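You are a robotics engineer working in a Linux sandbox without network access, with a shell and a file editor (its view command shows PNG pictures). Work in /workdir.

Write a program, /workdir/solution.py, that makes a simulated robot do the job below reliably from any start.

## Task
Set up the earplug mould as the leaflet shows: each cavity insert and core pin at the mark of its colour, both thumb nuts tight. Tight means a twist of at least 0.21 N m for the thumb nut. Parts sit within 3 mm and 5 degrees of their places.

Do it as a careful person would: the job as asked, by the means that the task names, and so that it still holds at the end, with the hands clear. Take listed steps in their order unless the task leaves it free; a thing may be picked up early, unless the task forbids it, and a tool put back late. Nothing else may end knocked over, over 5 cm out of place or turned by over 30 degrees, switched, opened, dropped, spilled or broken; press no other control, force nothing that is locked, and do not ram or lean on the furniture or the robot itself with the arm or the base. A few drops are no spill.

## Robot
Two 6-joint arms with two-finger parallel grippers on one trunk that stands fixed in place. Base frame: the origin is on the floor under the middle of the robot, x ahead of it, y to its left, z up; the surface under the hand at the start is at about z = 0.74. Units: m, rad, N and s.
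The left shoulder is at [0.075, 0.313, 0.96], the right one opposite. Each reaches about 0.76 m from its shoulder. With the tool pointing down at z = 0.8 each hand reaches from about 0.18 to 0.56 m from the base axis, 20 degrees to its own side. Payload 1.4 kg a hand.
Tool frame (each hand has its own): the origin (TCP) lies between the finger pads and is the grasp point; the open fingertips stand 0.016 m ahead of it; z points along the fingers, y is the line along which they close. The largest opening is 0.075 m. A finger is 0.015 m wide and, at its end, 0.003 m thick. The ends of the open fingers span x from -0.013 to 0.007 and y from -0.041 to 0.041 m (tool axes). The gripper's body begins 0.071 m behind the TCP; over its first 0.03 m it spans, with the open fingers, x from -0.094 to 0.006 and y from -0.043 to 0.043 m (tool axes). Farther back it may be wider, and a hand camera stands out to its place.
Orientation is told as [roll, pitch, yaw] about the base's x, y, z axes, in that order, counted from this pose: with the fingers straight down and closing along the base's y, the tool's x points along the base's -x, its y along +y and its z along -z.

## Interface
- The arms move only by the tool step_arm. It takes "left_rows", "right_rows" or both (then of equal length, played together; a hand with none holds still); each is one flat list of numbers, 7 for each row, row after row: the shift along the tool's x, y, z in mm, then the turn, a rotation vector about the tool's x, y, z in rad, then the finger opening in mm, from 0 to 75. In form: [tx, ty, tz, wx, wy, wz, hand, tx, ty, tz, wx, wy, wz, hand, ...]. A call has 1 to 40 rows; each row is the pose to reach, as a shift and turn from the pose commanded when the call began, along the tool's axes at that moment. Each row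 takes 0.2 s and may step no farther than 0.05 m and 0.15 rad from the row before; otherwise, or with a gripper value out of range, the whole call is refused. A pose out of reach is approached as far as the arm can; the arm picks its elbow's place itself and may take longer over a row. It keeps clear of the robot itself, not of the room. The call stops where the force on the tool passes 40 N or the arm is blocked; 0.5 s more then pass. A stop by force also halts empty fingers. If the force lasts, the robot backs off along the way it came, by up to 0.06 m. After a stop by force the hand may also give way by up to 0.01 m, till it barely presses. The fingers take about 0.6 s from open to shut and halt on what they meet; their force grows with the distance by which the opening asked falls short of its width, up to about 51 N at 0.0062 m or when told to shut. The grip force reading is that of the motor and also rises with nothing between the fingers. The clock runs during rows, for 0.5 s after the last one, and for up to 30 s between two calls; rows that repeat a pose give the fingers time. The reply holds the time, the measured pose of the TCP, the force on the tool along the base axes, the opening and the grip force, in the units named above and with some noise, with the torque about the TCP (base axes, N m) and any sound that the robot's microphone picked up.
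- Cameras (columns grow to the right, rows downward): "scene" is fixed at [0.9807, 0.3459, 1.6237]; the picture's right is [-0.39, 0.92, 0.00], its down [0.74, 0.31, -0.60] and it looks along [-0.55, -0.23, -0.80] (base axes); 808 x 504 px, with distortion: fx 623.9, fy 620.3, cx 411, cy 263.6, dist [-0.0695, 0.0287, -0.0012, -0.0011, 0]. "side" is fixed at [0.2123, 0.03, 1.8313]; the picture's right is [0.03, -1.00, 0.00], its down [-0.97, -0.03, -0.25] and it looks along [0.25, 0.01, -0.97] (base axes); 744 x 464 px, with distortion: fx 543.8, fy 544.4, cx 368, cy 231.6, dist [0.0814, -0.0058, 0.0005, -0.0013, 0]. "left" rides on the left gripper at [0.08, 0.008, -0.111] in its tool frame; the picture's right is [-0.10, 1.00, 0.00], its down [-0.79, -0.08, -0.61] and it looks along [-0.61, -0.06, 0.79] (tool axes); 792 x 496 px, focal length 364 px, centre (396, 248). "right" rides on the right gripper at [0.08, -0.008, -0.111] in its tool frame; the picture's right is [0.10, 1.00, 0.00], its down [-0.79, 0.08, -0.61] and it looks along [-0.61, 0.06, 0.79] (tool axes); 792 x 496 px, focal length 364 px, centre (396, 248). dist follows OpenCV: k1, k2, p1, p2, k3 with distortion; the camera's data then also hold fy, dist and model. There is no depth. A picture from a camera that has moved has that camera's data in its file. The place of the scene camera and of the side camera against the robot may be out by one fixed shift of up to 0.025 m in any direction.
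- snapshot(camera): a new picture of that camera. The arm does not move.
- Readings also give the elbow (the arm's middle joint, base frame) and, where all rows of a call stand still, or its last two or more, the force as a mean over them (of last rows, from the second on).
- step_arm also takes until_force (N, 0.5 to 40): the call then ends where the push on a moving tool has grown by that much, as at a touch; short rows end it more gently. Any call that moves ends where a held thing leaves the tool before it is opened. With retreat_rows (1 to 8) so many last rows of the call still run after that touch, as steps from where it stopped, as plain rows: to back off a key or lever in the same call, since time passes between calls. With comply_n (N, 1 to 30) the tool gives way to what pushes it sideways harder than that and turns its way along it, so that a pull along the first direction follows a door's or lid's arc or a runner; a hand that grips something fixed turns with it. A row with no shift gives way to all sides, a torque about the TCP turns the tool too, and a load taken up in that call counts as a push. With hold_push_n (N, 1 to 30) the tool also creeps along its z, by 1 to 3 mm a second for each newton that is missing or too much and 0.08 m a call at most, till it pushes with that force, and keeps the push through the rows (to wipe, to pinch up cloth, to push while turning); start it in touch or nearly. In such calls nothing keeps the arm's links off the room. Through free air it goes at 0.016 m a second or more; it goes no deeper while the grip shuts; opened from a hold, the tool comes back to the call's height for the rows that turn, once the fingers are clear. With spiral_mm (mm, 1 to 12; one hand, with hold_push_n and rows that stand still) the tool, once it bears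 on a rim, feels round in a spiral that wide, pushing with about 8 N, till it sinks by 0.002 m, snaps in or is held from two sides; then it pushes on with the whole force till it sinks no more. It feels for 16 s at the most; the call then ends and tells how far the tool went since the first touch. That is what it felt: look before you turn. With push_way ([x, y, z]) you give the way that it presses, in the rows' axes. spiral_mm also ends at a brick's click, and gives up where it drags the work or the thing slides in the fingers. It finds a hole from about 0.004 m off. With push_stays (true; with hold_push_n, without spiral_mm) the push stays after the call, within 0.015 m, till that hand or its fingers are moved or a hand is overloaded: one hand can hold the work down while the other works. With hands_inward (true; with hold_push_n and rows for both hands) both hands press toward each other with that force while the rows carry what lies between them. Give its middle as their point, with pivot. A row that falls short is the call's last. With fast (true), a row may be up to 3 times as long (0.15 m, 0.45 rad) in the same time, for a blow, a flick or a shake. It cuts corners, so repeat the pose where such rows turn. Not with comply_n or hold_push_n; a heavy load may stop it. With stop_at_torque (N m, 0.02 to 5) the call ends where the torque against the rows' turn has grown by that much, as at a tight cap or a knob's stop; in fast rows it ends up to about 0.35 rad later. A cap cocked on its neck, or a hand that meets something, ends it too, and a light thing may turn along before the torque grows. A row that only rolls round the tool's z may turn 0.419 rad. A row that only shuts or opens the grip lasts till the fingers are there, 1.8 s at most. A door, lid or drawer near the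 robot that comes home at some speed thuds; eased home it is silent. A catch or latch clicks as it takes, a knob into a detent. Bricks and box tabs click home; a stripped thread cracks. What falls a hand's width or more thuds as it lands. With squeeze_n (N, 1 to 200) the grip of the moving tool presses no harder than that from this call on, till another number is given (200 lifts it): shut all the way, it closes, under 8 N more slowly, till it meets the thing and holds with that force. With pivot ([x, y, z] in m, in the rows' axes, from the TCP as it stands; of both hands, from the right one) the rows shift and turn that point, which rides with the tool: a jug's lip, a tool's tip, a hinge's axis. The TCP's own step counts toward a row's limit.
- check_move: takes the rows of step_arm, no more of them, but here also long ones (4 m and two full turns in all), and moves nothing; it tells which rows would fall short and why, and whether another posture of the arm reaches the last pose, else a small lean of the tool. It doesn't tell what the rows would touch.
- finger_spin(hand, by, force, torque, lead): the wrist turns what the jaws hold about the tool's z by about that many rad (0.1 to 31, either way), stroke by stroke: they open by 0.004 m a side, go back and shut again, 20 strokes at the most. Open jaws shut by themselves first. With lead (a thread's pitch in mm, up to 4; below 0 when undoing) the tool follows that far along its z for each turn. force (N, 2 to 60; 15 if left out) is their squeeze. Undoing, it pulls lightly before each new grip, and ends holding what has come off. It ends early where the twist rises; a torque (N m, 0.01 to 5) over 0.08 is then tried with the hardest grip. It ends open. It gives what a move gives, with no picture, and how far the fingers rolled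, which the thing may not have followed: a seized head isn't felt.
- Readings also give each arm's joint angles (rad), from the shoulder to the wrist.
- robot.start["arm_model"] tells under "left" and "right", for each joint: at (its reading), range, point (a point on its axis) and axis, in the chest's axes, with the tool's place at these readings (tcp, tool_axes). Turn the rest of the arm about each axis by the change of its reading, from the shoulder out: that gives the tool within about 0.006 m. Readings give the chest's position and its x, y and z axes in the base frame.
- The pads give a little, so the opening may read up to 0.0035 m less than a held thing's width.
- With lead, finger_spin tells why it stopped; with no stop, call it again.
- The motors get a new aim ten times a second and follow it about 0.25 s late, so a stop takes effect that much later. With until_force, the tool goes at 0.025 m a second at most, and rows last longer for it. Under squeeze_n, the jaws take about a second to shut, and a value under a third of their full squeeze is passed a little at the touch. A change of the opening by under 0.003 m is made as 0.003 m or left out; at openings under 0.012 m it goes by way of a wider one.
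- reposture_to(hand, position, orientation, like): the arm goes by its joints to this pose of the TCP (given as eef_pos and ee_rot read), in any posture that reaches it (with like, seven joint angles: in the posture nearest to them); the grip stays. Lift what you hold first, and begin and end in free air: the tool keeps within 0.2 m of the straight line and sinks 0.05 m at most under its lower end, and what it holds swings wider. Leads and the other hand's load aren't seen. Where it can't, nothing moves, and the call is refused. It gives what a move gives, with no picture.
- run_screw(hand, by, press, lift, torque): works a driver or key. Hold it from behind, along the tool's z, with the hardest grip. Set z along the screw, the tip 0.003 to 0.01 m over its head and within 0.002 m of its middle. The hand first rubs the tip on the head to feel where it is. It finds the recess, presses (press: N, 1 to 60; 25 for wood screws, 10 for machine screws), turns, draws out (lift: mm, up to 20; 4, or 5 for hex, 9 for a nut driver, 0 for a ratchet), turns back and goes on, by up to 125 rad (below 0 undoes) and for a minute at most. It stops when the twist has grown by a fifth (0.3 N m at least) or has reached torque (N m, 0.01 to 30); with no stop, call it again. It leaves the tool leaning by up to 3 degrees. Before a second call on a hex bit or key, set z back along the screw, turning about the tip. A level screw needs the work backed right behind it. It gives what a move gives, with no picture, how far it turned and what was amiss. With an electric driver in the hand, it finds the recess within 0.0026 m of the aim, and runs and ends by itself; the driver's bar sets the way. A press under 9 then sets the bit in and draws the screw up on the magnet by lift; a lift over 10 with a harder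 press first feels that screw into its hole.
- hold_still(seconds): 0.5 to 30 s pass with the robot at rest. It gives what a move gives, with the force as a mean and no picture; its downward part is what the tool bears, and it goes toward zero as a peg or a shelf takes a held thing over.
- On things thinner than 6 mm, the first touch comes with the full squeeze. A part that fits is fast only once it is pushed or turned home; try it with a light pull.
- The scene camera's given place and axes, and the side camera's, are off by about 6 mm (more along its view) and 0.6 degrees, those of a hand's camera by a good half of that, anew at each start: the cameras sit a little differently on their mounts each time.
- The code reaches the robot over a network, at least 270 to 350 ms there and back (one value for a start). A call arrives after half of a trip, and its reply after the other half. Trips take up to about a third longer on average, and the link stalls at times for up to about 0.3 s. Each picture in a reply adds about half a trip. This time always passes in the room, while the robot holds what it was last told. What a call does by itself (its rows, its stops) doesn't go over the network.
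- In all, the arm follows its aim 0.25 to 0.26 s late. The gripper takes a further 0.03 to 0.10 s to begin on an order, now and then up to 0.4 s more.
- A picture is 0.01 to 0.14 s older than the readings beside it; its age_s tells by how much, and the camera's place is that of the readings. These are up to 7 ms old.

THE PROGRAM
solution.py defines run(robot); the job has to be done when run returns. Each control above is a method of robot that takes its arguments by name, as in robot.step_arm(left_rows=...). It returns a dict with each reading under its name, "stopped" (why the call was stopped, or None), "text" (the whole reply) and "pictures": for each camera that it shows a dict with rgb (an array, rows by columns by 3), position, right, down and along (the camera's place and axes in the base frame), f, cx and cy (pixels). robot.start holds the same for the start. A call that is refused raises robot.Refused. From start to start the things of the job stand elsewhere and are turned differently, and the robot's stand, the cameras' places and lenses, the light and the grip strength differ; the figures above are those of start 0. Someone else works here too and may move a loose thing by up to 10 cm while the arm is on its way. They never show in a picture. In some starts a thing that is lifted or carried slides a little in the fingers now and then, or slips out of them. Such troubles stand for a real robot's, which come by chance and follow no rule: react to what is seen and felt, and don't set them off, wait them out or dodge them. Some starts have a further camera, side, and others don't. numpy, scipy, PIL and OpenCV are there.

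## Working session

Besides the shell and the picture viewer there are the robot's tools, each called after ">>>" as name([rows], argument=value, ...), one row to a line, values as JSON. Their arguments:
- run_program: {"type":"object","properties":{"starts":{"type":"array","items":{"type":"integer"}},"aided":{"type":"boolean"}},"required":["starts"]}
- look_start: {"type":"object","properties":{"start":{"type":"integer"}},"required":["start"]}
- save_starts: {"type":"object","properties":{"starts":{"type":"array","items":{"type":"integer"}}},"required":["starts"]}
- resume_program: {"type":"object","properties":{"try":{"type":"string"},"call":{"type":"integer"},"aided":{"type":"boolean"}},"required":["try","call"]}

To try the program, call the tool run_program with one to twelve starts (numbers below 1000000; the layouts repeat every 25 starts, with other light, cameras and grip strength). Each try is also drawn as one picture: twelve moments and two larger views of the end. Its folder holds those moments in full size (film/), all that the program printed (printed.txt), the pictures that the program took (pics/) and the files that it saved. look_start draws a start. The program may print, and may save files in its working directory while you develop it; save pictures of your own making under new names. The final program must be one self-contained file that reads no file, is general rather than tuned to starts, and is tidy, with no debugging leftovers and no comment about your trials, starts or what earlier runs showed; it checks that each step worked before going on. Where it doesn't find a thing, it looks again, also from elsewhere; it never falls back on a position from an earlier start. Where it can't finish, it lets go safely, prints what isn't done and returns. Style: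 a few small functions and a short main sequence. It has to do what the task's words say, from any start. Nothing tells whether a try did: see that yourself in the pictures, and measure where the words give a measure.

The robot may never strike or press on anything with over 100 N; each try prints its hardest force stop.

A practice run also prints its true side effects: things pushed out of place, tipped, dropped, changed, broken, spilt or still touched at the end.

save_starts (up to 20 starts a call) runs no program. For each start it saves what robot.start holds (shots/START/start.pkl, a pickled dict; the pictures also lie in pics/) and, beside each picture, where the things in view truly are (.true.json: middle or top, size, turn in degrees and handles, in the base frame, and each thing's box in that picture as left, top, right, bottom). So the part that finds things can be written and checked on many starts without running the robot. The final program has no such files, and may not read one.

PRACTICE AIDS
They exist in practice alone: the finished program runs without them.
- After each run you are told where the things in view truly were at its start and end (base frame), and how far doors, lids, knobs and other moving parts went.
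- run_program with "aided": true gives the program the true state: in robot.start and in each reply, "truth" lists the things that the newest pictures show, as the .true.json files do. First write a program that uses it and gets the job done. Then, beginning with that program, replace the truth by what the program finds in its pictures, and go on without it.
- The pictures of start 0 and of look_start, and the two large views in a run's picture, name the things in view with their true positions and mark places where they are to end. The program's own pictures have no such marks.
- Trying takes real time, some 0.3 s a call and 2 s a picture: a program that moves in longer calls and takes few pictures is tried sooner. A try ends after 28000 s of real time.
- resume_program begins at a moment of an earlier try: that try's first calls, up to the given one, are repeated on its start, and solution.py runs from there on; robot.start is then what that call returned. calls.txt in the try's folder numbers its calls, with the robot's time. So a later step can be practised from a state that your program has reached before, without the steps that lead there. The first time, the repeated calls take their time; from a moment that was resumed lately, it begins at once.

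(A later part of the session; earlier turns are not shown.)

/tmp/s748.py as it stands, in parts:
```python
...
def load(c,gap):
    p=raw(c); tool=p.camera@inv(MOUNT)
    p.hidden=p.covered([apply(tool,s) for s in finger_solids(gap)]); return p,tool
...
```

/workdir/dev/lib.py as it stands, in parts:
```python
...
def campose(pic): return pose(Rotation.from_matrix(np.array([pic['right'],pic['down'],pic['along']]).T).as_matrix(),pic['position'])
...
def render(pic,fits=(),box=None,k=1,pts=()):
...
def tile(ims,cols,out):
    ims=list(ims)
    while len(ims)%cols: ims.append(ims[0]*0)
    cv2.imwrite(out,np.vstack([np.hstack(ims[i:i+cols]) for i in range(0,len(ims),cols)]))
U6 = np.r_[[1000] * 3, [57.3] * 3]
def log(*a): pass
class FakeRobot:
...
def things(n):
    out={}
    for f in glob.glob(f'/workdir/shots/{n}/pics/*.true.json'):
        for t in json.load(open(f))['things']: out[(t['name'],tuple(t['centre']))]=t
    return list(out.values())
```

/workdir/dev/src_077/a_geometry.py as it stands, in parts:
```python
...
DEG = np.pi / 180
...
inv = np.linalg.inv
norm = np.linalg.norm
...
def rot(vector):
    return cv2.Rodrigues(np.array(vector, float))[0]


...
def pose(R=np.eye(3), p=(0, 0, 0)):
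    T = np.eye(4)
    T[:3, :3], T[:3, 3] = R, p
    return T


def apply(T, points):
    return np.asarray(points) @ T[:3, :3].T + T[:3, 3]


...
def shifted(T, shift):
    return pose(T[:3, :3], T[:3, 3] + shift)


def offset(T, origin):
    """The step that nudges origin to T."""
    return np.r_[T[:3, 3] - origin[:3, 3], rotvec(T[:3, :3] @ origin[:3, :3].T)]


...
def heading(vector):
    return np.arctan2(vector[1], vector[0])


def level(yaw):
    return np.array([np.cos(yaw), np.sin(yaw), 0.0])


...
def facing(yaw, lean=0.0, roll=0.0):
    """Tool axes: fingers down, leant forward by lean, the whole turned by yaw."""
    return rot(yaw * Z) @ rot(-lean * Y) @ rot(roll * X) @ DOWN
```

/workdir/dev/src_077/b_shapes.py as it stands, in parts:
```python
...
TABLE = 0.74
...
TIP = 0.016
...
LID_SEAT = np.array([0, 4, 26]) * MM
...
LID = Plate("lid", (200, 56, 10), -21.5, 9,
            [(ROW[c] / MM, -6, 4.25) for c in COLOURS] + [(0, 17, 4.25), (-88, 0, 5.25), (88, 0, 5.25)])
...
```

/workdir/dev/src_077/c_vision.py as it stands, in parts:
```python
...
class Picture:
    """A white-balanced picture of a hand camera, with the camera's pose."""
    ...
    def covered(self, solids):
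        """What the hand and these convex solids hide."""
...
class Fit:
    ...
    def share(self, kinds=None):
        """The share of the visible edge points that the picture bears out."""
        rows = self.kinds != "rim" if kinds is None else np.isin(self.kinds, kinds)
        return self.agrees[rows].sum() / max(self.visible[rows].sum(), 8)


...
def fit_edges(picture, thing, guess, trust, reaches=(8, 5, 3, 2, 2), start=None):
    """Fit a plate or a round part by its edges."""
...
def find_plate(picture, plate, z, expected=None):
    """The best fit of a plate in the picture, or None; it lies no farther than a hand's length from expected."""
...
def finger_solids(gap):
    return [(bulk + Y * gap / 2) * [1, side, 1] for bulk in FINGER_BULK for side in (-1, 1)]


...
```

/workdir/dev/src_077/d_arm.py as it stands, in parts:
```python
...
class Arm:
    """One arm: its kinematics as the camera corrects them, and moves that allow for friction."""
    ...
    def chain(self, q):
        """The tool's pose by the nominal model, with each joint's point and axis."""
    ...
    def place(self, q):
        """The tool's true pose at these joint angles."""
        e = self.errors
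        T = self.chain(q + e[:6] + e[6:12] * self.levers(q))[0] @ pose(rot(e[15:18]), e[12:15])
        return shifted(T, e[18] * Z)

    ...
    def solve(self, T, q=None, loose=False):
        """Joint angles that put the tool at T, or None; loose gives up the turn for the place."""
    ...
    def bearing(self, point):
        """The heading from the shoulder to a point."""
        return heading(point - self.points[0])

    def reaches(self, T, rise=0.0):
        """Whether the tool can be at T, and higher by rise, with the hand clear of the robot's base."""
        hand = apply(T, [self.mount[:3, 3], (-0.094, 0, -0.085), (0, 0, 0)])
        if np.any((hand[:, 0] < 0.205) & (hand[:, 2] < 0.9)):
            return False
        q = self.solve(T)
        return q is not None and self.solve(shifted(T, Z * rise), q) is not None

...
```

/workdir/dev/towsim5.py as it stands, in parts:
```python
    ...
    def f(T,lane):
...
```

View /workdir/view/sheet.png

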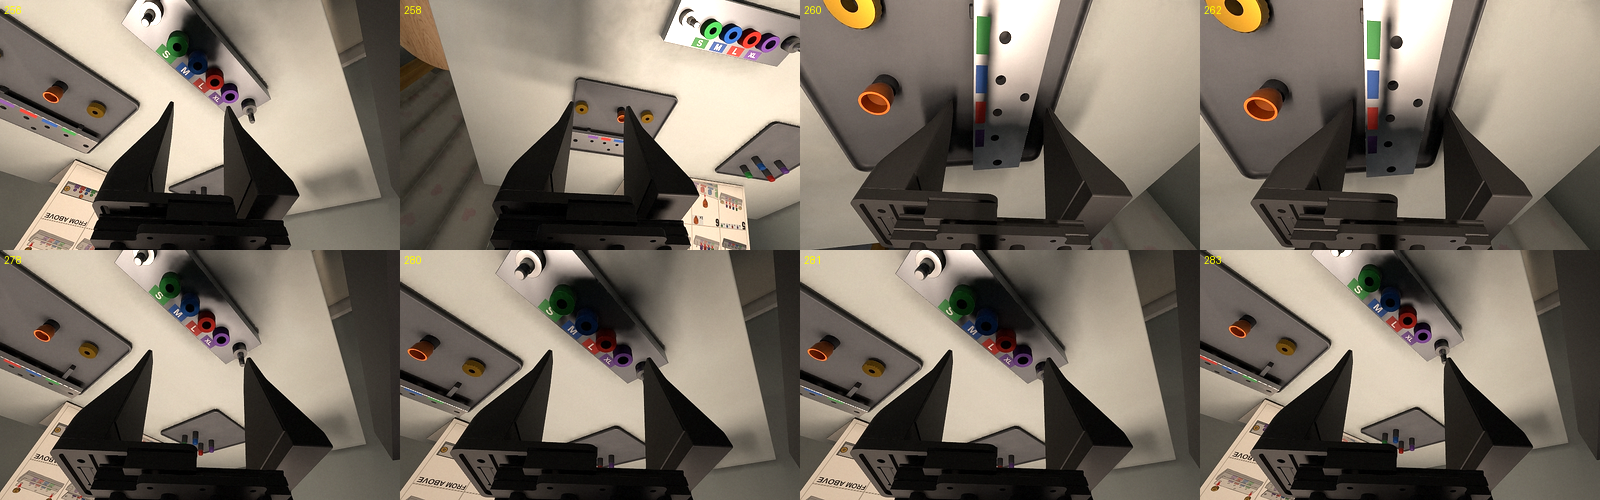

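```bash
cd /workdir; cat > /tmp/b.py <<'EOF'
exec(open('/workdir/dev/lib.py').read())
import sys
for run in sys.argv[1:]:
    r='/workdir/runs/'+run
    M=pickle.load(open(r+'/moves.pkl','rb'))
    cs=sorted(glob.glob(r+'/c*.pkl'),key=lambda f:int(f.split('/c')[-1][:-4]))
    c=[l for l in open(r+'/log.txt') if 'STEP fit_lid' in l][0].split()[-1]
    arms,mould=None,None
    st=pickle.load(open(f'{r}/c{c}.pkl','rb'))
    d=[d for d in st['arms'] if d['side']=='right'][0]
    a=Arm.__new__(Arm); a.__dict__.update(d)
    print(run,'range',a.low,a.high,'errors',a.errors[:6])
    for m in M:
        if m['side']=='right':
            T=a.place(m['path'][-1])
            if T[0,3]>0.57 and T[2,3]<0.83:
                print(' goal',T[:3,3]*1000,'miss',offset(a.place(m['q']),T)*U6,'q',m['path'][-1],'dq',np.round((m['q']-m['path'][-1])*1000),'way',m['way'].astype(int),m['held'])
EOF
python3 /tmp/b.py 081_start873 081_start848 080_start748 080_start773 080_start798 080_start823 081_start825 081_start841 | sed 's/  */ /g'
```

```text
081_start873 range [-2.583 -1.536 0.035 -1.536 0.035 -2.059] [3.019 2.059 3.054 1.536 3.107 2.059] errors [-0. 0.003 0.004 0.039 -0.001 0.023]
 goal [ 604.758 -159.38 807.639] miss [ -5.608 -0.907 -13.191 -0.353 1.516 -0.225] q [0.189 1.156 0.718 1.045 1.617 1.684] dq [ 1. 14. 20. -6. 2. 5.] way [ 1 1 1 -1 1 1] None
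 goal [ 605.933 -157.409 784.679] miss [ 0.238 -0.716 3.609 0.006 -0.509 0.156] q [0.184 1.248 0.627 1.073 1.593 1.679] dq [ -1. -21. 28. -16. 1. -4.] way [-1 1 -1 1 -1 -1] None
 goal [ 606.164 -157.292 767.028] miss [ 0.862 -0.685 3.018 0.003 -0.337 -0.027] q [0.184 1.267 0.658 1.022 1.593 1.677] dq [-1. -9. 8. -4. 1. -1.] way [ 0 1 1 -1 0 1] None
 goal [ 606.164 -157.292 767.03 ] miss [ 2.242 -0.429 3.032 0.042 -0.545 -0.027] q [0.184 1.267 0.658 1.022 1.593 1.677] dq [-1. -4. -2. -3. 1. -1.] way [ 0 1 -1 1 0 0] None
 goal [ 606.164 -157.292 767.03 ] miss [-3.728 -1.535 -4.373 -0.234 0.944 -0.026] q [0.184 1.267 0.658 1.022 1.593 1.677] dq [-1. 5. 4. 7. 1. -1.] way [0 1 1 1 0 0] None
 goal [ 606.168 -157.291 767.03 ] miss [ 8.848 0.795 11.533 0.316 -2.021 -0.028] q [0.184 1.267 0.658 1.022 1.593 1.677] dq [ -1. -7. -26. -3. 1. -1.] way [ 0 -1 -1 -1 0 0] None
081_start848 range [-2.583 -1.536 0.035 -1.536 0.035 -2.059] [3.019 2.059 3.054 1.536 3.107 2.059] errors [-0. 0.003 0.001 0.042 -0.002 0.016]
 goal [ 606.292 -158.535 808.293] miss [-0.037 -2.139 -2.01 -0.199 0.114 0.47 ] q [0.184 1.21 0.612 1.112 1.601 1.681] dq [ -3. 6. -4. 1. 1. -12.] way [-1 -1 1 -1 1 -1] None
 goal [ 609.103 -156.754 787.963] miss [-3.352 1.008 -7.018 -0.139 1.024 -0.093] q [0.184 1.241 0.632 1.056 1.593 1.679] dq [ 3. 16. -7. 9. -0. 5.] way [ 1 1 1 -1 -1 1] None
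 goal [ 608.656 -156.682 768.78 ] miss [-6.001 -1.252 -3.007 -0.133 1.502 0.461] q [0.183 1.204 0.79 0.907 1.591 1.68 ] dq [-2. 5. -3. 24. -4. -9.] way [-1 -1 1 -1 -1 -1] None
 goal [ 608.666 -156.68 768.794] miss [-1.513 -0.161 -2.403 -0.189 0.396 0.123] q [0.183 1.204 0.79 0.907 1.591 1.68 ] dq [ 1. 5. -2. 5. 2. -2.] way [ 1 -1 1 -1 1 1] None
 goal [ 608.663 -156.68 768.794] miss [-0.745 0.125 -2.14 -0.087 0.188 0.057] q [0.183 1.204 0.79 0.907 1.591 1.68 ] dq [ 1. 4. 0. -0. 1. -0.] way [ 0 -1 1 -1 -1 1] None
 goal [ 607.666 -156.443 801.682] miss [-1.27 -0.236 -5.992 -0.095 0.511 0. ] q [0.184 1.166 0.732 1.006 1.591 1.68 ] dq [ 0. 11. -1. -2. 0. -0.] way [ 0 -1 -1 1 0 0] lid
080_start748 range [-2.583 -1.536 0.035 -1.536 0.035 -2.059] [3.019 2.059 3.054 1.536 3.107 2.059] errors [-0. 0.001 0.001 0.045 0.008 0.022]
 goal [ 605.742 -164.16 807.031] miss [ -9.495 -3.32 -26.91 -0.13 2.946 -0.386] q [0.122 1.204 0.669 1.064 1.412 1.652] dq [ -5. 36. 29. -15. -4. 2.] way [-1 1 1 -1 -1 1] None
 goal [ 607.052 -161.692 785.07 ] miss [-3.13 -0.41 -7.667 -0.23 1.097 -0.06 ] q [0.128 1.197 0.772 0.944 1.419 1.653] dq [ 0. 18. -8. 10. 2. 1.] way [ 1 -1 1 -1 1 0] None
 goal [ 606.503 -161.304 767.734] miss [ 2.34 -0.163 5.907 -0.167 -0.288 -0.064] q [0.128 1.218 0.801 0.895 1.417 1.654] dq [ 0. -1. -23. 19. 4. 1.] way [ 0 1 1 -1 -1 0] None
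 goal [ 606.501 -161.305 767.733] miss [ 1.945 -0.091 4.569 -0.128 -0.257 -0.057] q [0.128 1.218 0.801 0.895 1.417 1.654] dq [ 0. -1. -17. 14. 3. 1.] way [ 0 0 1 -1 -1 0] None
 goal [ 606.501 -161.305 767.734] miss [ 1.866 -0.07 3.821 -0.114 -0.277 -0.055] q [0.128 1.218 0.801 0.895 1.417 1.654] dq [ 0. -1. -14. 10. 3. 1.] way [ 0 0 1 -1 -1 0] None
 goal [ 606.501 -161.304 767.735] miss [ 1.723 -0.023 3.307 -0.091 -0.269 -0.051] q [0.128 1.218 0.801 0.895 1.417 1.654] dq [ 0. -1. -12. 8. 2. 1.] way [ 0 0 1 -1 -1 0] None
 goal [ 608.385 -160.879 805.965] miss [ 2.027 0.26 -1.115 0.027 -0.19 -0.016] q [0.128 1.177 0.731 1.001 1.417 1.655] dq [ -0. 11. -18. 3. 0. 0.] way [ 0 -1 -1 1 0 0] lid
080_start773 range [-2.583 -1.536 0.035 -1.536 0.035 -2.059] [3.019 2.059 3.054 1.536 3.107 2.059] errors [-0. 0.003 0.003 0.04 0.001 0.02 ]
 goal [ 604.349 -158.614 808.703] miss [ -8.895 -1.565 -20.883 -0.611 2.508 -0.209] q [0.189 1.155 0.717 1.048 1.611 1.686] dq [ 1. 28. 21. -3. 3. 4.] way [ 1 1 1 -1 1 1] None
 goal [ 605.521 -158.177 784.621] miss [ 5.288 -0.419 4.26 0.222 -1.263 0.011] q [0.184 1.226 0.67 1.043 1.592 1.676] dq [ -3. -4. -4. -14. -0. -3.] way [-1 1 -1 -1 -1 -1] None
 goal [ 606.252 -158.155 766.798] miss [-2.598 -1.389 -2.033 -0.112 0.425 -0.155] q [0.183 1.258 0.678 1.006 1.589 1.675] dq [-1. -7. 22. -7. 1. 1.] way [ 0 1 1 -1 -1 1] None
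 goal [ 606.255 -158.155 766.8 ] miss [ 1.285 -0.677 2.695 0.018 -0.276 -0.156] q [0.183 1.258 0.678 1.006 1.589 1.675] dq [-1. -4. -2. 1. 1. 1.] way [ 0 1 -1 1 0 0] None
 goal [ 606.253 -158.155 766.8 ] miss [-3.182 -1.314 -4.354 -0.107 0.734 -0.147] q [0.183 1.258 0.678 1.006 1.589 1.675] dq [-1. 2. 12. -1. -0. 1.] way [0 1 1 0 0 0] None
 goal [ 606.256 -158.155 766.8 ] miss [-1.671 -1.037 -1.796 -0.033 0.334 -0.147] q [0.183 1.258 0.678 1.006 1.589 1.675] dq [-1. -3. 12. -3. -0. 1.] way [ 0 0 -1 0 0 0] None
 goal [ 608.273 -158.516 806.136] miss [ 2.164 0.397 1.552 0.1 -0.547 0.001] q [0.181 1.232 0.575 1.128 1.589 1.676] dq [ 0. -1. -2. -7. 0. -0.] way [ 0 -1 -1 1 0 0] lid
080_start798 range [-2.583 -1.536 0.035 -1.536 0.035 -2.059] [3.019 2.059 3.054 1.536 3.107 2.059] errors [-0. 0.003 0.001 0.037 0.006 0.026]
 goal [ 605.252 -164.334 807.806] miss [ -8.454 -3.916 -23.567 -0.489 2.362 0.51 ] q [0.125 1.213 0.639 1.097 1.426 1.646] dq [ -5. 31. 25. -12. 2. -14.] way [-1 1 1 -1 -1 -1] None
 goal [ 608.76 -161.074 783.77 ] miss [ 0.498 0.198 4.971 0.008 -0.635 -0.17 ] q [0.124 1.339 0.483 1.149 1.404 1.633] dq [ 1. -35. 51. -28. 2. 4.] way [ 1 1 -1 1 -1 1] None
 goal [ 611.231 -160.917 765.676] miss [ 6.348 -0.374 -0.004 0.233 -1.413 0.163] q [0.123 1.364 0.506 1.093 1.4 1.632] dq [ -3. 14. -24. -14. -2. -5.] way [-1 1 -1 -1 -1 -1] None
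 goal [ 611.234 -160.917 765.679] miss [-5.346 0.205 -2.341 -0.325 1.268 -0.304] q [0.123 1.364 0.506 1.093 1.4 1.632] dq [ 3. -6. 19. 9. 4. 8.] way [ 1 -1 1 1 1 1] None
 goal [ 611.239 -160.916 765.678] miss [ 1.872 -0.307 5.016 -0.087 -0.773 0.135] q [0.123 1.364 0.506 1.093 1.4 1.631] dq [ -0. -19. 19. -13. 3. -3.] way [-1 1 -1 -1 -1 -1] None
 goal [ 611.231 -160.916 765.678] miss [-2.373 -0.459 -2.313 -0.085 0.54 -0.035] q [0.123 1.364 0.506 1.093 1.4 1.632] dq [-0. -2. 12. -0. 0. 0.] way [ 0 1 -1 1 -1 1] None
 goal [ 608.715 -161.13 797.781] miss [ 2.149 0.324 5.422 0.123 -0.826 0.006] q [0.122 1.344 0.42 1.209 1.398 1.634] dq [ -0. -20. 20. -15. -0. -0.] way [ 0 1 -1 1 0 0] lid
080_start823 range [-2.583 -1.536 0.035 -1.536 0.035 -2.059] [3.019 2.059 3.054 1.536 3.107 2.059] errors [-0. 0. -0. 0.043 0.01 0.026]
 goal [ 605.633 -164.16 806.988] miss [-10.749 -2.083 -27.323 -0.257 3.345 -0.276] q [0.125 1.188 0.698 1.047 1.421 1.649] dq [-2. 43. 17. -2. -2. 3.] way [-1 1 1 -1 -1 1] None
 goal [ 608.743 -161.769 784.148] miss [ 8.281 1.302 7.069 0.298 -2.311 0.004] q [0.123 1.402 0.356 1.223 1.4 1.633] dq [ 0. -21. 19. -39. -0. 0.] way [ 0 1 -1 1 -1 -1] None
 goal [ 609.017 -161.426 767.368] miss [-2.969 -1.248 -4.503 0.164 0.78 -0.131] q [0.126 1.391 0.443 1.145 1.409 1.64 ] dq [-3. -1. 20. -5. -5. -0.] way [ 1 1 1 -1 1 1] None
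 goal [ 609.021 -161.426 767.372] miss [-1.777 1.123 1.227 -0.256 0.075 0.182] q [0.126 1.391 0.443 1.146 1.409 1.64 ] dq [ 4. -18. 31. -11. 4. -0.] way [ 1 0 -1 1 1 0] None
 goal [ 609.013 -161.425 767.371] miss [-5.312 -0.042 -5.159 0.388 0.942 0.002] q [0.126 1.391 0.443 1.145 1.409 1.64 ] dq [ -1. -23. 69. -30. -9. -1.] way [-1 1 -1 1 -1 0] None
 goal [ 609.003 -161.428 767.366] miss [-1.561 -0.564 2.498 0.148 -0.004 -0.033] q [0.126 1.39 0.444 1.145 1.409 1.64 ] dq [ -1. -31. 54. -23. -3. -1.] way [ 0 1 -1 1 1 0] None
081_start825 range [-2.583 -1.536 0.035 -1.536 0.035 -2.059] [3.019 2.059 3.054 1.536 3.107 2.059] errors [ 0. -0. -0.013 -0.063 0.02 -0.017]
 goal [ 586.52 -155.929 806.902] miss [-6.458 -1.041 -7.323 -0.273 1.199 0.191] q [ 0.251 1.113 0.803 1.088 1.254 -1.213] dq [ 1. -3. 33. -7. -1. -2.] way [ 1 1 1 -1 -1 -1] None
 goal [ 587.615 -153.394 782.865] miss [ 1.119 0.098 4.698 0.238 -0.356 -0.121] q [ 0.256 1.146 0.836 1.023 1.257 -1.212] dq [-1. -9. 1. 1. -2. 2.] way [ 1 1 0 -1 1 1] None
 goal [ 586.901 -153.109 765.541] miss [ 0.407 -0.228 2.336 0.031 -0.27 -0.061] q [ 0.257 1.166 0.865 0.974 1.258 -1.211] dq [-0. -8. 8. -4. 1. 1.] way [ 1 1 1 -1 1 0] None
 goal [ 586.705 -153.498 801.878] miss [-3.154 -0.828 -8.18 -0.266 1.014 0. ] q [ 0.256 1.119 0.813 1.07 1.258 -1.211] dq [-0. 15. 1. 3. -0. -0.] way [ 0 -1 -1 1 0 0] lid
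081_start841 range [-2.583 -1.536 0.035 -1.536 0.035 -2.059] [3.019 2.059 3.054 1.536 3.107 2.059] errors [-0. 0.004 -0.001 0.021 0.028 -0.078]
```

```bash
cd /workdir; cat > /tmp/c.py <<'EOF'
exec(open('/workdir/dev/lib.py').read())
from PIL import Image
def pics(r):
    calls=[l.split() for l in open(r+'/calls.txt')]
    snaps=[int(c[0]) for c in calls if c[-1]=='snapshot']
    ps=sorted([p for p in glob.glob(r+'/pics/*.png') if not p.split('/')[-1].startswith('000')],key=lambda f:int(f.split('/')[-1].split('_')[0]))
    return dict(zip(snaps,ps))
ims=[]
for run,n in (('081_start848',81),('080_start823',84),('080_start798',84),('080_start748',85)):
    r='/workdir/runs/'+run; S=pickle.load(open(r+'/shots.pkl','rb')); m=pics(r)
    def load(s):
        f=m[s['call']]; d=json.load(open(f[:-4]+'.json')); d['rgb']=np.array(Image.open(f).convert('RGB')); p=Picture(d,s['camera'])
        p.hidden=p.covered([apply(s['T'],x) for x in finger_solids(s['opening'])]); return p
    p1,p2=load(S[n]),load(S[n+1])
    f1=find_plate(p1,LID,0.764); a=fit_edges(p2,LID,f1.T,f1.trust,(5,3,2,2)); b=fit_edges(p2,LID,f1.T,f1.trust); c=find_plate(p2,LID,0.764,f1.T)
    print(run,f1.T[:3,3]*1000,*[(round(f.share(),2),offset(f.T,f1.T)*U6) for f in (a,b,c) if f])
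    ims+=[render(p1,[f1],(200,0,600,400)),render(p2,[c],(200,0,600,400))]
tile(ims,4,'/workdir/view/sheet.png')
EOF
python3 /tmp/c.py
```

```text
081_start848 [ 611.655 -156.83   767.53 ] (np.float64(0.24), array([-0.371,  0.127, -2.116,  0.489, -1.483, -0.049])) (np.float64(1.0), array([-2.483, -0.216, -3.316,  0.119,  0.341, -0.045])) (np.float64(1.0), array([-2.462, -0.314, -3.537,  0.022,  0.426, -0.056]))
080_start823 [ 610.232 -158.924  764.867] (np.float64(0.08), array([ 0.326,  0.289,  0.22 , -0.476, -0.03 , -0.189])) (np.float64(0.13), array([-1.072,  1.151, -0.502, -0.045,  0.23 , -0.294])) (np.float64(0.96), array([15.511,  5.289, 28.64 ,  1.073, -6.602, -4.914]))
080_start798 [ 610.178 -158.173  764.499] (np.float64(0.76), array([ 2.489,  0.171, -1.069,  0.259, -0.425,  0.06 ])) (np.float64(0.99), array([ 2.644,  0.103, -1.269,  0.15 , -0.3  , -0.113])) (np.float64(1.0), array([ 2.665,  0.077, -1.374,  0.109, -0.374, -0.116]))
080_start748 [ 609.161 -158.926  765.007] (np.float64(0.94), array([-0.526,  0.397, -0.323,  0.106,  0.019,  0.003])) (np.float64(0.94), array([-0.523,  0.395, -0.333,  0.11 , -0.019,  0.004])) (np.float64(0.94), array([-0.526,  0.398, -0.342,  0.107, -0.016,  0.005]))
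```

View /workdir/view/sheet.png

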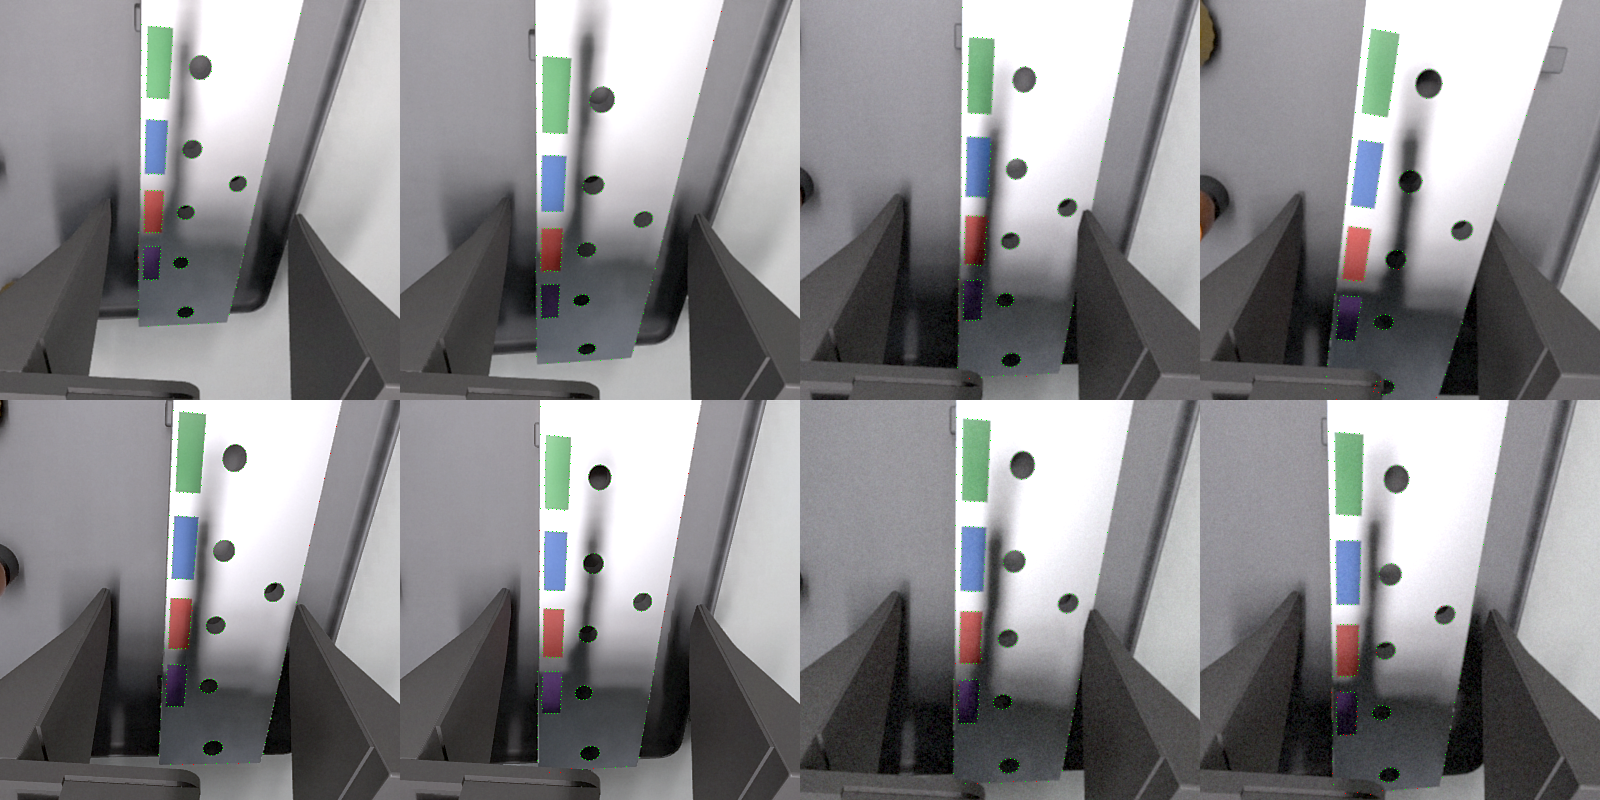

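```bash
cd /workdir; cat > /tmp/d.py <<'EOF'
exec(open('/workdir/dev/lib.py').read())
def pics(r):
    calls=[l.split() for l in open(r+'/calls.txt')]
    snaps=[int(c[0]) for c in calls if c[-1]=='snapshot']
    ps=sorted([p for p in glob.glob(r+'/pics/*.png') if not p.split('/')[-1].startswith('000')],key=lambda f:int(f.split('/')[-1].split('_')[0]))
    return dict(zip(snaps,ps))
for run in sys.argv[1:]:
    r='/workdir/runs/'+run; S=pickle.load(open(r+'/shots.pkl','rb')); m=pics(r)
    st=pickle.load(open(sorted(glob.glob(r+'/c*.pkl'))[0],'rb')); arms={}
    for d in st['arms']:
        a=Arm.__new__(Arm); a.__dict__.update(d); arms[a.side]=a
    for side in arms:
        rows=[]
        for s in S:
            if s['side']!=side: continue
            d=json.load(open(m[s['call']][:-4]+'.json'))
            rows.append((s,inv(arms[side].chain(s['q'])[0])@campose(d)))
        mount=np.median([x for _,x in rows],axis=0)
        for s,x in rows:
            e=s['T'][:3,:3]@(x-mount)[:3,3]*1000
            if norm(e)>2.0: print(run,side,s['n'],'call',s['call'],'tool',s['T'][:3,3]*1000,'elbow',round(s['q'][2],2),'moved since',e)
EOF
python3 /tmp/d.py 080_start823 080_start798 080_start748 080_start773 081_start848 081_start873 081_start825 081_start830 081_start836 081_start841
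```

```text
080_start823 left 24 call 75 tool [427.429 115.832 841.12 ] elbow 1.41 moved since [ 0.492  1.974 -0.451]
080_start823 left 31 call 112 tool [495.117 282.039 819.398] elbow 1.42 moved since [-0.042  2.252 -0.434]
080_start823 left 36 call 128 tool [281.891 -93.349 862.524] elbow 1.22 moved since [-2.677 -1.832 -0.469]
080_start823 left 38 call 132 tool [ 308.601 -106.266  805.947] elbow 1.16 moved since [-2.879 -2.161 -0.635]
080_start823 left 44 call 158 tool [498.937 378.711 816.605] elbow 1.36 moved since [-0.369  2.231 -0.172]
080_start823 left 59 call 196 tool [498.225 230.145 792.757] elbow 1.41 moved since [-0.304  2.147 -0.267]
080_start823 left 62 call 206 tool [296.838 -83.795 874.119] elbow 1.25 moved since [-1.384 -1.33   0.642]
080_start823 left 64 call 210 tool [299.43  -42.639 805.046] elbow 1.56 moved since [-1.498 -1.4   -0.264]
080_start823 left 70 call 239 tool [499.87  328.958 816.856] elbow 1.39 moved since [-0.29   2.38  -0.061]
080_start823 left 75 call 251 tool [294.557 -63.609 862.718] elbow 1.38 moved since [-1.174 -1.613  0.79 ]
080_start823 right 4 call 8 tool [494.28   50.622 887.357] elbow 1.09 moved since [ 1.419 -1.775 -1.032]
080_start823 right 6 call 12 tool [484.848  80.14  867.8  ] elbow 0.83 moved since [ 1.574 -1.797  0.06 ]
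080_start823 right 28 call 105 tool [295.565 -80.657 900.274] elbow 1.88 moved since [ 1.511 -1.353  0.183]
080_start823 right 85 call 282 tool [ 616.951 -160.461  791.428] elbow 0.38 moved since [-2.628  0.815 -5.792]
080_start823 right 88 call 300 tool [250.033 -51.686 835.393] elbow 1.73 moved since [ 2.337 -1.291  0.186]
080_start823 right 89 call 314 tool [290.224 -51.439 850.206] elbow 1.54 moved since [ 1.801 -0.815  0.936]
080_start798 left 36 call 126 tool [320.78  -69.716 859.531] elbow 1.18 moved since [-2.016  0.057 -0.227]
080_start798 left 37 call 128 tool [ 306.639 -108.692  818.381] elbow 1.08 moved since [-2.169  0.02  -0.027]
080_start798 left 46 call 156 tool [490.291 373.698 791.06 ] elbow 1.44 moved since [-0.866  1.849 -0.346]
080_start798 left 49 call 168 tool [304.292 -91.262 864.199] elbow 1.1 moved since [-1.452 -1.809 -0.014]
080_start798 left 52 call 174 tool [306.041 -74.911 800.826] elbow 1.39 moved since [-1.616 -1.328 -0.496]
080_start798 left 62 call 206 tool [302.058 -81.626 864.784] elbow 1.22 moved since [-1.269 -1.725  0.864]
080_start798 left 64 call 210 tool [304.169 -45.577 804.058] elbow 1.55 moved since [-1.601 -1.375  0.256]
080_start798 left 75 call 248 tool [289.693 -62.888 864.787] elbow 1.38 moved since [-1.597 -1.937  0.514]
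080_start798 left 77 call 252 tool [301.023 -12.93  803.292] elbow 1.71 moved since [-1.672 -1.828  0.012]
080_start798 left 78 call 254 tool [299.447 -12.01  799.368] elbow 1.71 moved since [-1.479 -1.668 -0.086]
080_start798 right 4 call 8 tool [502.403  57.618 892.989] elbow 0.75 moved since [ 1.849 -1.857 -0.737]
080_start798 right 6 call 12 tool [486.616  82.706 876.284] elbow 0.84 moved since [ 1.61  -1.903 -0.044]
080_start798 right 27 call 93 tool [300.833   1.515 841.955] elbow 1.56 moved since [ 1.505 -1.446  0.068]
080_start798 right 85 call 275 tool [ 609.122 -160.831  788.931] elbow 0.53 moved since [-1.104  2.926 -0.078]
080_start798 right 89 call 288 tool [251.253 -55.107 829.404] elbow 1.72 moved since [ 2.38  -0.781  0.387]
080_start748 left 12 call 23 tool [500.78  106.057 908.365] elbow 0.93 moved since [ 0.155 -2.365 -0.075]
080_start748 left 13 call 25 tool [518.624 151.599 905.274] elbow 0.95 moved since [0.376 2.05  0.555]
080_start748 left 37 call 126 tool [ 309.962 -101.011  818.554] elbow 1.13 moved since [ 1.576  1.878 -0.521]
080_start748 left 39 call 130 tool [ 306.466 -106.891  806.388] elbow 1.17 moved since [ 1.987  2.137 -0.191]
080_start748 left 42 call 150 tool [ 305.355 -105.172  827.981] elbow 1.11 moved since [1.749 1.208 0.866]
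080_start748 left 50 call 168 tool [307.358 -69.609 819.072] elbow 1.36 moved since [ 1.792  2.01  -0.134]
080_start748 left 52 call 172 tool [302.314 -71.03  803.636] elbow 1.4 moved since [ 1.873  1.95  -0.631]
080_start748 left 55 call 186 tool [301.593 -72.378 828.686] elbow 1.35 moved since [1.64  1.597 0.852]
080_start748 left 71 call 225 tool [492.966 324.461 808.594] elbow 1.44 moved since [ 0.038 -2.011 -0.234]
080_start748 left 78 call 241 tool [293.074  -8.197 802.454] elbow 1.75 moved since [ 1.047  1.728 -0.085]
080_start748 right 6 call 12 tool [485.675  81.766 867.111] elbow 0.86 moved since [ 1.117 -1.621  0.711]
080_start748 right 85 call 261 tool [ 596.018 -167.532  780.358] elbow 0.7 moved since [-0.471 -2.77  -0.202]
080_start748 right 87 call 269 tool [ 608.093 -160.943  771.184] elbow 0.79 moved since [-1.29  -1.228 -1.169]
080_start773 left 30 call 108 tool [493.941 280.2   820.39 ] elbow 1.42 moved since [ 0.197  2.055 -0.119]
080_start773 left 43 call 147 tool [495.198 377.702 817.988] elbow 1.37 moved since [-0.437  2.413 -0.475]
080_start773 left 61 call 193 tool [296.739 -72.36  865.954] elbow 1.3 moved since [-1.831 -1.763  0.505]
080_start773 left 63 call 197 tool [305.133 -42.424 806.736] elbow 1.58 moved since [-1.937 -1.169 -0.243]
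080_start773 left 69 call 218 tool [498.959 329.773 816.957] elbow 1.41 moved since [-0.026  2.353 -0.03 ]
080_start773 left 76 call 234 tool [302.382  -9.601 805.524] elbow 1.73 moved since [-1.742 -1.175 -0.183]
080_start773 right 4 call 8 tool [502.04   58.802 896.28 ] elbow 0.77 moved since [ 1.746 -1.921 -0.563]
080_start773 right 6 call 12 tool [484.58   82.561 869.514] elbow 0.86 moved since [ 1.972 -2.247  0.342]
080_start773 right 26 call 89 tool [305.667   1.07  842.14 ] elbow 1.55 moved since [ 2.224 -1.831  0.345]
080_start773 right 83 call 255 tool [ 595.288 -160.232  788.04 ] elbow 0.74 moved since [ 0.117  2.253 -0.236]
080_start773 right 88 call 270 tool [252.535 -53.382 831.313] elbow 1.8 moved since [ 2.552 -1.02  -0.314]
080_start773 right 89 call 282 tool [296.49  -50.95  844.834] elbow 1.59 moved since [ 2.219 -0.813  0.662]
081_start848 left 33 call 107 tool [ 320.353 -111.717  820.043] elbow 1.0 moved since [-1.915 -0.819 -0.084]
081_start848 left 37 call 121 tool [ 322.228 -110.673  789.3  ] elbow 1.07 moved since [-1.906 -0.391  0.583]
081_start848 left 45 call 141 tool [335.268 -97.773 868.742] elbow 0.9 moved since [-0.535 -1.955 -0.198]
081_start848 left 47 call 145 tool [336.569 -77.997 809.043] elbow 1.22 moved since [-0.953 -2.206 -0.408]
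081_start848 left 58 call 177 tool [339.93  -82.692 868.115] elbow 1.0 moved since [-0.252 -2.332 -0.246]
081_start848 left 60 call 181 tool [346.897 -50.433 807.467] elbow 1.29 moved since [-0.644 -1.953 -0.185]
081_start848 left 71 call 211 tool [338.664 -66.938 864.027] elbow 1.16 moved since [-0.693 -2.526 -0.027]
081_start848 left 73 call 215 tool [358.564 -18.192 804.304] elbow 1.45 moved since [-0.624 -2.121 -0.179]
081_start848 right 5 call 11 tool [459.458 101.309 887.027] elbow 0.77 moved since [-1.443  1.478 -0.833]
081_start848 right 16 call 33 tool [482.626  82.449 879.848] elbow 0.9 moved since [-0.819  1.783 -0.462]
081_start848 right 81 call 238 tool [ 606.299 -160.902  806.347] elbow 0.61 moved since [-0.847 -1.17  -2.441]
081_start848 right 82 call 240 tool [ 605.811 -155.972  781.012] elbow 0.62 moved since [-1.239  2.652 -0.229]
081_start873 left 39 call 130 tool [ 314.485 -102.749  819.587] elbow 0.97 moved since [ 3.006  1.706 -0.552]
081_start873 left 44 call 149 tool [ 312.605 -104.839  827.368] elbow 0.93 moved since [2.206 0.571 0.517]
081_start873 left 47 call 155 tool [490.981 370.787 811.14 ] elbow 1.42 moved since [ 0.259 -2.02  -0.259]
081_start873 left 49 call 159 tool [489.58  372.883 775.741] elbow 1.47 moved since [ 0.175 -1.956 -0.414]
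081_start873 left 52 call 167 tool [312.18  -67.423 814.337] elbow 1.36 moved since [1.781 1.379 0.742]
081_start873 left 65 call 203 tool [306.822 -38.445 816.362] elbow 1.54 moved since [1.687 1.379 0.12 ]
081_start873 left 78 call 236 tool [307.489  -6.823 814.909] elbow 1.68 moved since [1.544 1.592 0.24 ]
081_start873 right 87 call 262 tool [ 605.989 -158.112  788.406] elbow 0.66 moved since [-0.415 -2.683 -0.202]
081_start825 left 34 call 115 tool [287.431 -52.296 862.953] elbow 1.44 moved since [-1.071 -1.869  0.188]
081_start825 left 36 call 119 tool [267.834  -4.753 807.104] elbow 1.84 moved since [-1.222 -1.745  0.123]
081_start825 left 60 call 193 tool [259.298 -86.557 867.076] elbow 1.34 moved since [-1.633 -2.467  0.181]
081_start825 left 62 call 197 tool [269.824 -72.358 810.586] elbow 1.5 moved since [-1.846 -1.844  0.008]
081_start825 left 73 call 229 tool [249.303 -99.549 867.808] elbow 1.28 moved since [-2.13  -2.571  0.178]
081_start825 left 75 call 233 tool [ 271.82  -105.01   810.858] elbow 1.29 moved since [-1.987 -1.811 -0.147]
081_start825 left 78 call 246 tool [ 271.269 -104.08   790.561] elbow 1.32 moved since [-1.435 -1.584  0.372]
081_start830 left 13 call 25 tool [479.118  15.873 897.839] elbow 0.96 moved since [ 0.747  2.015 -0.45 ]
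081_start830 left 44 call 139 tool [302.146 -54.466 806.575] elbow 1.5 moved since [2.773 0.416 0.025]
081_start830 left 56 call 172 tool [303.251 -14.064 818.607] elbow 1.68 moved since [1.138 1.597 0.4  ]
081_start830 left 64 call 197 tool [545.404 210.607 815.694] elbow 1.15 moved since [ 0.099  2.489 -0.747]
081_start830 left 66 call 201 tool [545.215 212.31  815.739] elbow 1.16 moved since [ 0.526  2.429 -0.495]
081_start830 left 68 call 205 tool [548.203 213.744 816.446] elbow 1.13 moved since [ 0.553  2.423 -0.281]
081_start830 left 94 call 269 tool [301.808  20.226 814.382] elbow 2.05 moved since [1.06  1.85  0.047]
081_start830 right 102 call 294 tool [ 564.498 -257.636  803.865] elbow 0.76 moved since [ 0.949 -2.866  0.01 ]
081_start830 right 113 call 340 tool [ 294.223 -330.535  796.665] elbow 2.41 moved since [ 0.338 -2.14  -0.614]
081_start836 left 42 call 146 tool [456.656 374.503 817.754] elbow 1.62 moved since [0.041 2.018 0.06 ]
081_start836 left 68 call 222 tool [458.867 329.499 817.616] elbow 1.65 moved since [-0.093  2.073 -0.066]
081_start836 right 4 call 8 tool [518.368  23.39  895.514] elbow 0.91 moved since [ 1.112 -1.797 -0.392]
081_start836 right 101 call 344 tool [298.125 -46.093 851.53 ] elbow 1.71 moved since [ 1.003 -1.79   0.623]
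081_start841 left 26 call 79 tool [462.012  74.663 842.062] elbow 1.0 moved since [0.982 1.742 0.24 ]
081_start841 right 8 call 15 tool [497.208  36.391 876.037] elbow 1.07 moved since [ 1.403 -2.01  -0.495]
081_start841 right 90 call 290 tool [ 358.66  -252.446  967.84 ] elbow 1.66 moved since [ 0.762 -1.813  0.411]
081_start841 right 95 call 300 tool [ 299.67  -338.521  798.246] elbow 2.38 moved since [ 0.219 -2.1   -0.542]
```

```bash
cd /workdir; cat > /tmp/h.py <<'EOF'
exec(open('/workdir/dev/lib.py').read())
def holds(arm, mould, lid, spares, rolls):
    outward = arm.bearing(lid[:3, 3])
    for spare, roll, lean, turn in itertools.product(spares, rolls, (0, 10, -10, 20), (0, np.pi)):
        R = facing(turn, lean * DEG, np.sign(np.sin(outward - heading(lid[:3, 0]) - turn)) * roll * DEG)
        hold = pose(R, -Z * min(0.015 - 0.0003 * roll, max(lid[2, 3] - TABLE - 0.004, 0.007)) - R[:, 2] * TIP)
        if (arm.reaches(shifted(lid @ hold, spare * level(outward)), 0.04) and arm.reaches(lid @ hold)
                and arm.reaches(mould @ pose(p=LID_SEAT) @ hold, 0.06)):
            return f"{int(spare*1000):2d} r{roll:2d} l{lean:3d} t{int(turn>0)} e{arm.solve(lid@hold)[2]:.2f}"
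    return None
for n in range(25):
    th=things(n); l=[t for t in th if 'lid' in t['name']][0]; b=[t for t in th if 'bolster' in t['name']][0]
    arm=Arm(FakeRobot(n),'right'); lid=pose(rot(l['yaw']*DEG*Z),(*l['centre'][:2],0.766))
    out=[]
    for yaw in (93,-87):
        M=pose(rot(yaw*DEG*Z),(0.3,-0.05,0.766))
        out+=[holds(arm,M,lid,(0.008,),range(0,24,3)),holds(arm,M,lid,(0.025,0.008),range(0,18,3))]
    print(n,l['centre'][:2],l['yaw'],b['yaw'],' | '.join(map(str,out)))
EOF
python3 /tmp/h.py
```

```text
0 [0.566, -0.146] -92.0 -145.0  8 r 0 l  0 t0 e0.77 | 25 r 3 l-10 t0 e1.04 |  8 r 0 l 20 t1 e0.79 | 25 r 3 l 20 t1 e0.95
1 [0.569, -0.244] -91.0 40.0  8 r 0 l  0 t0 e0.87 | 25 r 3 l  0 t0 e1.02 |  8 r 0 l  0 t1 e0.72 | 25 r 3 l 10 t1 e0.98
2 [0.568, -0.242] -91.0 -12.0  8 r 0 l  0 t0 e0.89 | 25 r 3 l  0 t0 e1.03 |  8 r 0 l  0 t1 e0.73 | 25 r 3 l 10 t1 e0.99
3 [0.57, -0.265] -90.0 -126.0  8 r 0 l  0 t0 e0.85 | 25 r 3 l  0 t0 e1.00 |  8 r 0 l  0 t1 e0.77 | 25 r 3 l  0 t1 e0.94
4 [0.57, -0.215] -90.0 -97.0  8 r 0 l  0 t0 e0.83 | 25 r 3 l  0 t0 e0.99 |  8 r 0 l 10 t1 e0.76 | 25 r 3 l 20 t1 e1.00
5 [0.556, -0.252] -80.0 4.0  8 r 0 l  0 t0 e0.93 | 25 r 0 l 10 t0 e0.98 |  8 r 0 l  0 t1 e1.00 | 25 r 0 l  0 t1 e1.00
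6 [0.561, -0.252] -85.0 172.0  8 r 0 l  0 t0 e0.91 | 25 r 3 l  0 t0 e1.05 |  8 r 0 l  0 t1 e0.91 | 25 r 3 l  0 t1 e1.05
7 [0.554, -0.256] -90.0 -76.0  8 r 0 l  0 t0 e1.03 | 25 r 0 l  0 t0 e1.03 |  8 r 0 l  0 t1 e0.95 | 25 r 0 l  0 t1 e0.95
8 [0.533, -0.355] -91.0 -16.0  8 r 0 l  0 t0 e1.14 | 25 r 0 l  0 t0 e1.14 |  8 r 0 l  0 t1 e1.21 | 25 r 0 l  0 t1 e1.21
9 [0.558, -0.229] -98.0 48.0  8 r 0 l  0 t0 e1.05 | 25 r 0 l  0 t0 e1.05 |  8 r 0 l  0 t1 e0.76 | 25 r 0 l 20 t1 e1.06
10 [0.564, -0.215] -95.0 151.0  8 r 0 l  0 t0 e0.95 | 25 r 0 l  0 t0 e0.95 |  8 r 0 l 10 t1 e0.84 | 25 r 0 l 20 t1 e0.96
11 [0.55, -0.217] -94.0 -174.0  8 r 0 l  0 t0 e1.08 | 25 r 0 l  0 t0 e1.08 |  8 r 0 l  0 t1 e0.86 | 25 r 0 l 10 t1 e1.00
12 [0.563, -0.214] -87.0 25.0  8 r 0 l  0 t0 e0.89 | 25 r 3 l  0 t0 e1.03 |  8 r 0 l  0 t1 e0.75 | 25 r 3 l 10 t1 e1.00
13 [0.563, -0.311] -86.0 165.0  8 r 0 l  0 t0 e0.87 | 25 r 0 l 20 t0 e0.96 |  8 r 0 l  0 t1 e0.96 | 25 r 0 l  0 t1 e0.96
14 [0.567, -0.151] -89.0 168.0  8 r 0 l  0 t0 e0.73 | 25 r 3 l-10 t0 e0.99 |  8 r 0 l 20 t1 e0.75 | 25 r 6 l 10 t1 e0.94
15 [0.57, -0.215] -90.0 32.0  8 r 0 l  0 t0 e0.83 | 25 r 3 l  0 t0 e0.99 |  8 r 0 l 10 t1 e0.75 | 25 r 3 l 20 t1 e1.00
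16 [0.57, -0.165] -90.0 -60.0  8 r 0 l  0 t0 e0.74 | 25 r 3 l-10 t0 e0.99 |  8 r 0 l 20 t1 e0.75 | 25 r 6 l 10 t1 e0.95
17 [0.52, -0.185] -86.0 144.0  8 r 0 l  0 t0 e1.26 | 25 r 0 l  0 t0 e1.26 |  8 r 0 l  0 t1 e1.13 | 25 r 0 l  0 t1 e1.13
18 [0.532, -0.19] -90.0 -179.0  8 r 0 l  0 t0 e1.19 | 25 r 0 l  0 t0 e1.19 |  8 r 0 l  0 t1 e1.01 | 25 r 0 l  0 t1 e1.01
19 [0.57, -0.165] -90.0 3.0  8 r 0 l  0 t0 e0.74 | 25 r 3 l-10 t0 e0.99 |  8 r 0 l 20 t1 e0.76 | 25 r 6 l 10 t1 e0.95
20 [0.541, -0.244] -91.0 -175.0  8 r 0 l  0 t0 e1.16 | 25 r 0 l  0 t0 e1.16 |  8 r 0 l  0 t1 e1.05 | 25 r 0 l  0 t1 e1.05
21 [0.561, -0.159] -85.0 37.0  8 r 0 l  0 t0 e0.80 | 25 r 3 l  0 t0 e0.96 |  8 r 0 l 20 t1 e0.81 | 25 r 3 l 20 t1 e0.97
22 [0.551, -0.155] -85.0 98.0  8 r 0 l  0 t0 e0.91 | 25 r 0 l-10 t0 e0.96 |  8 r 0 l 10 t1 e0.83 | 25 r 3 l 10 t1 e0.98
23 [0.617, -0.159] -87.0 7.0  8 r12 l  0 t0 e0.79 | 25 r15 l  0 t0 e0.96 |  8 r12 l 20 t1 e0.81 | 25 r15 l 20 t1 e0.97
24 [0.564, -0.14] -81.0 -150.0  8 r 3 l  0 t0 e0.84 | 25 r 6 l  0 t0 e1.00 |  8 r 3 l 10 t1 e0.77 | 25 r 6 l 10 t1 e0.94
```

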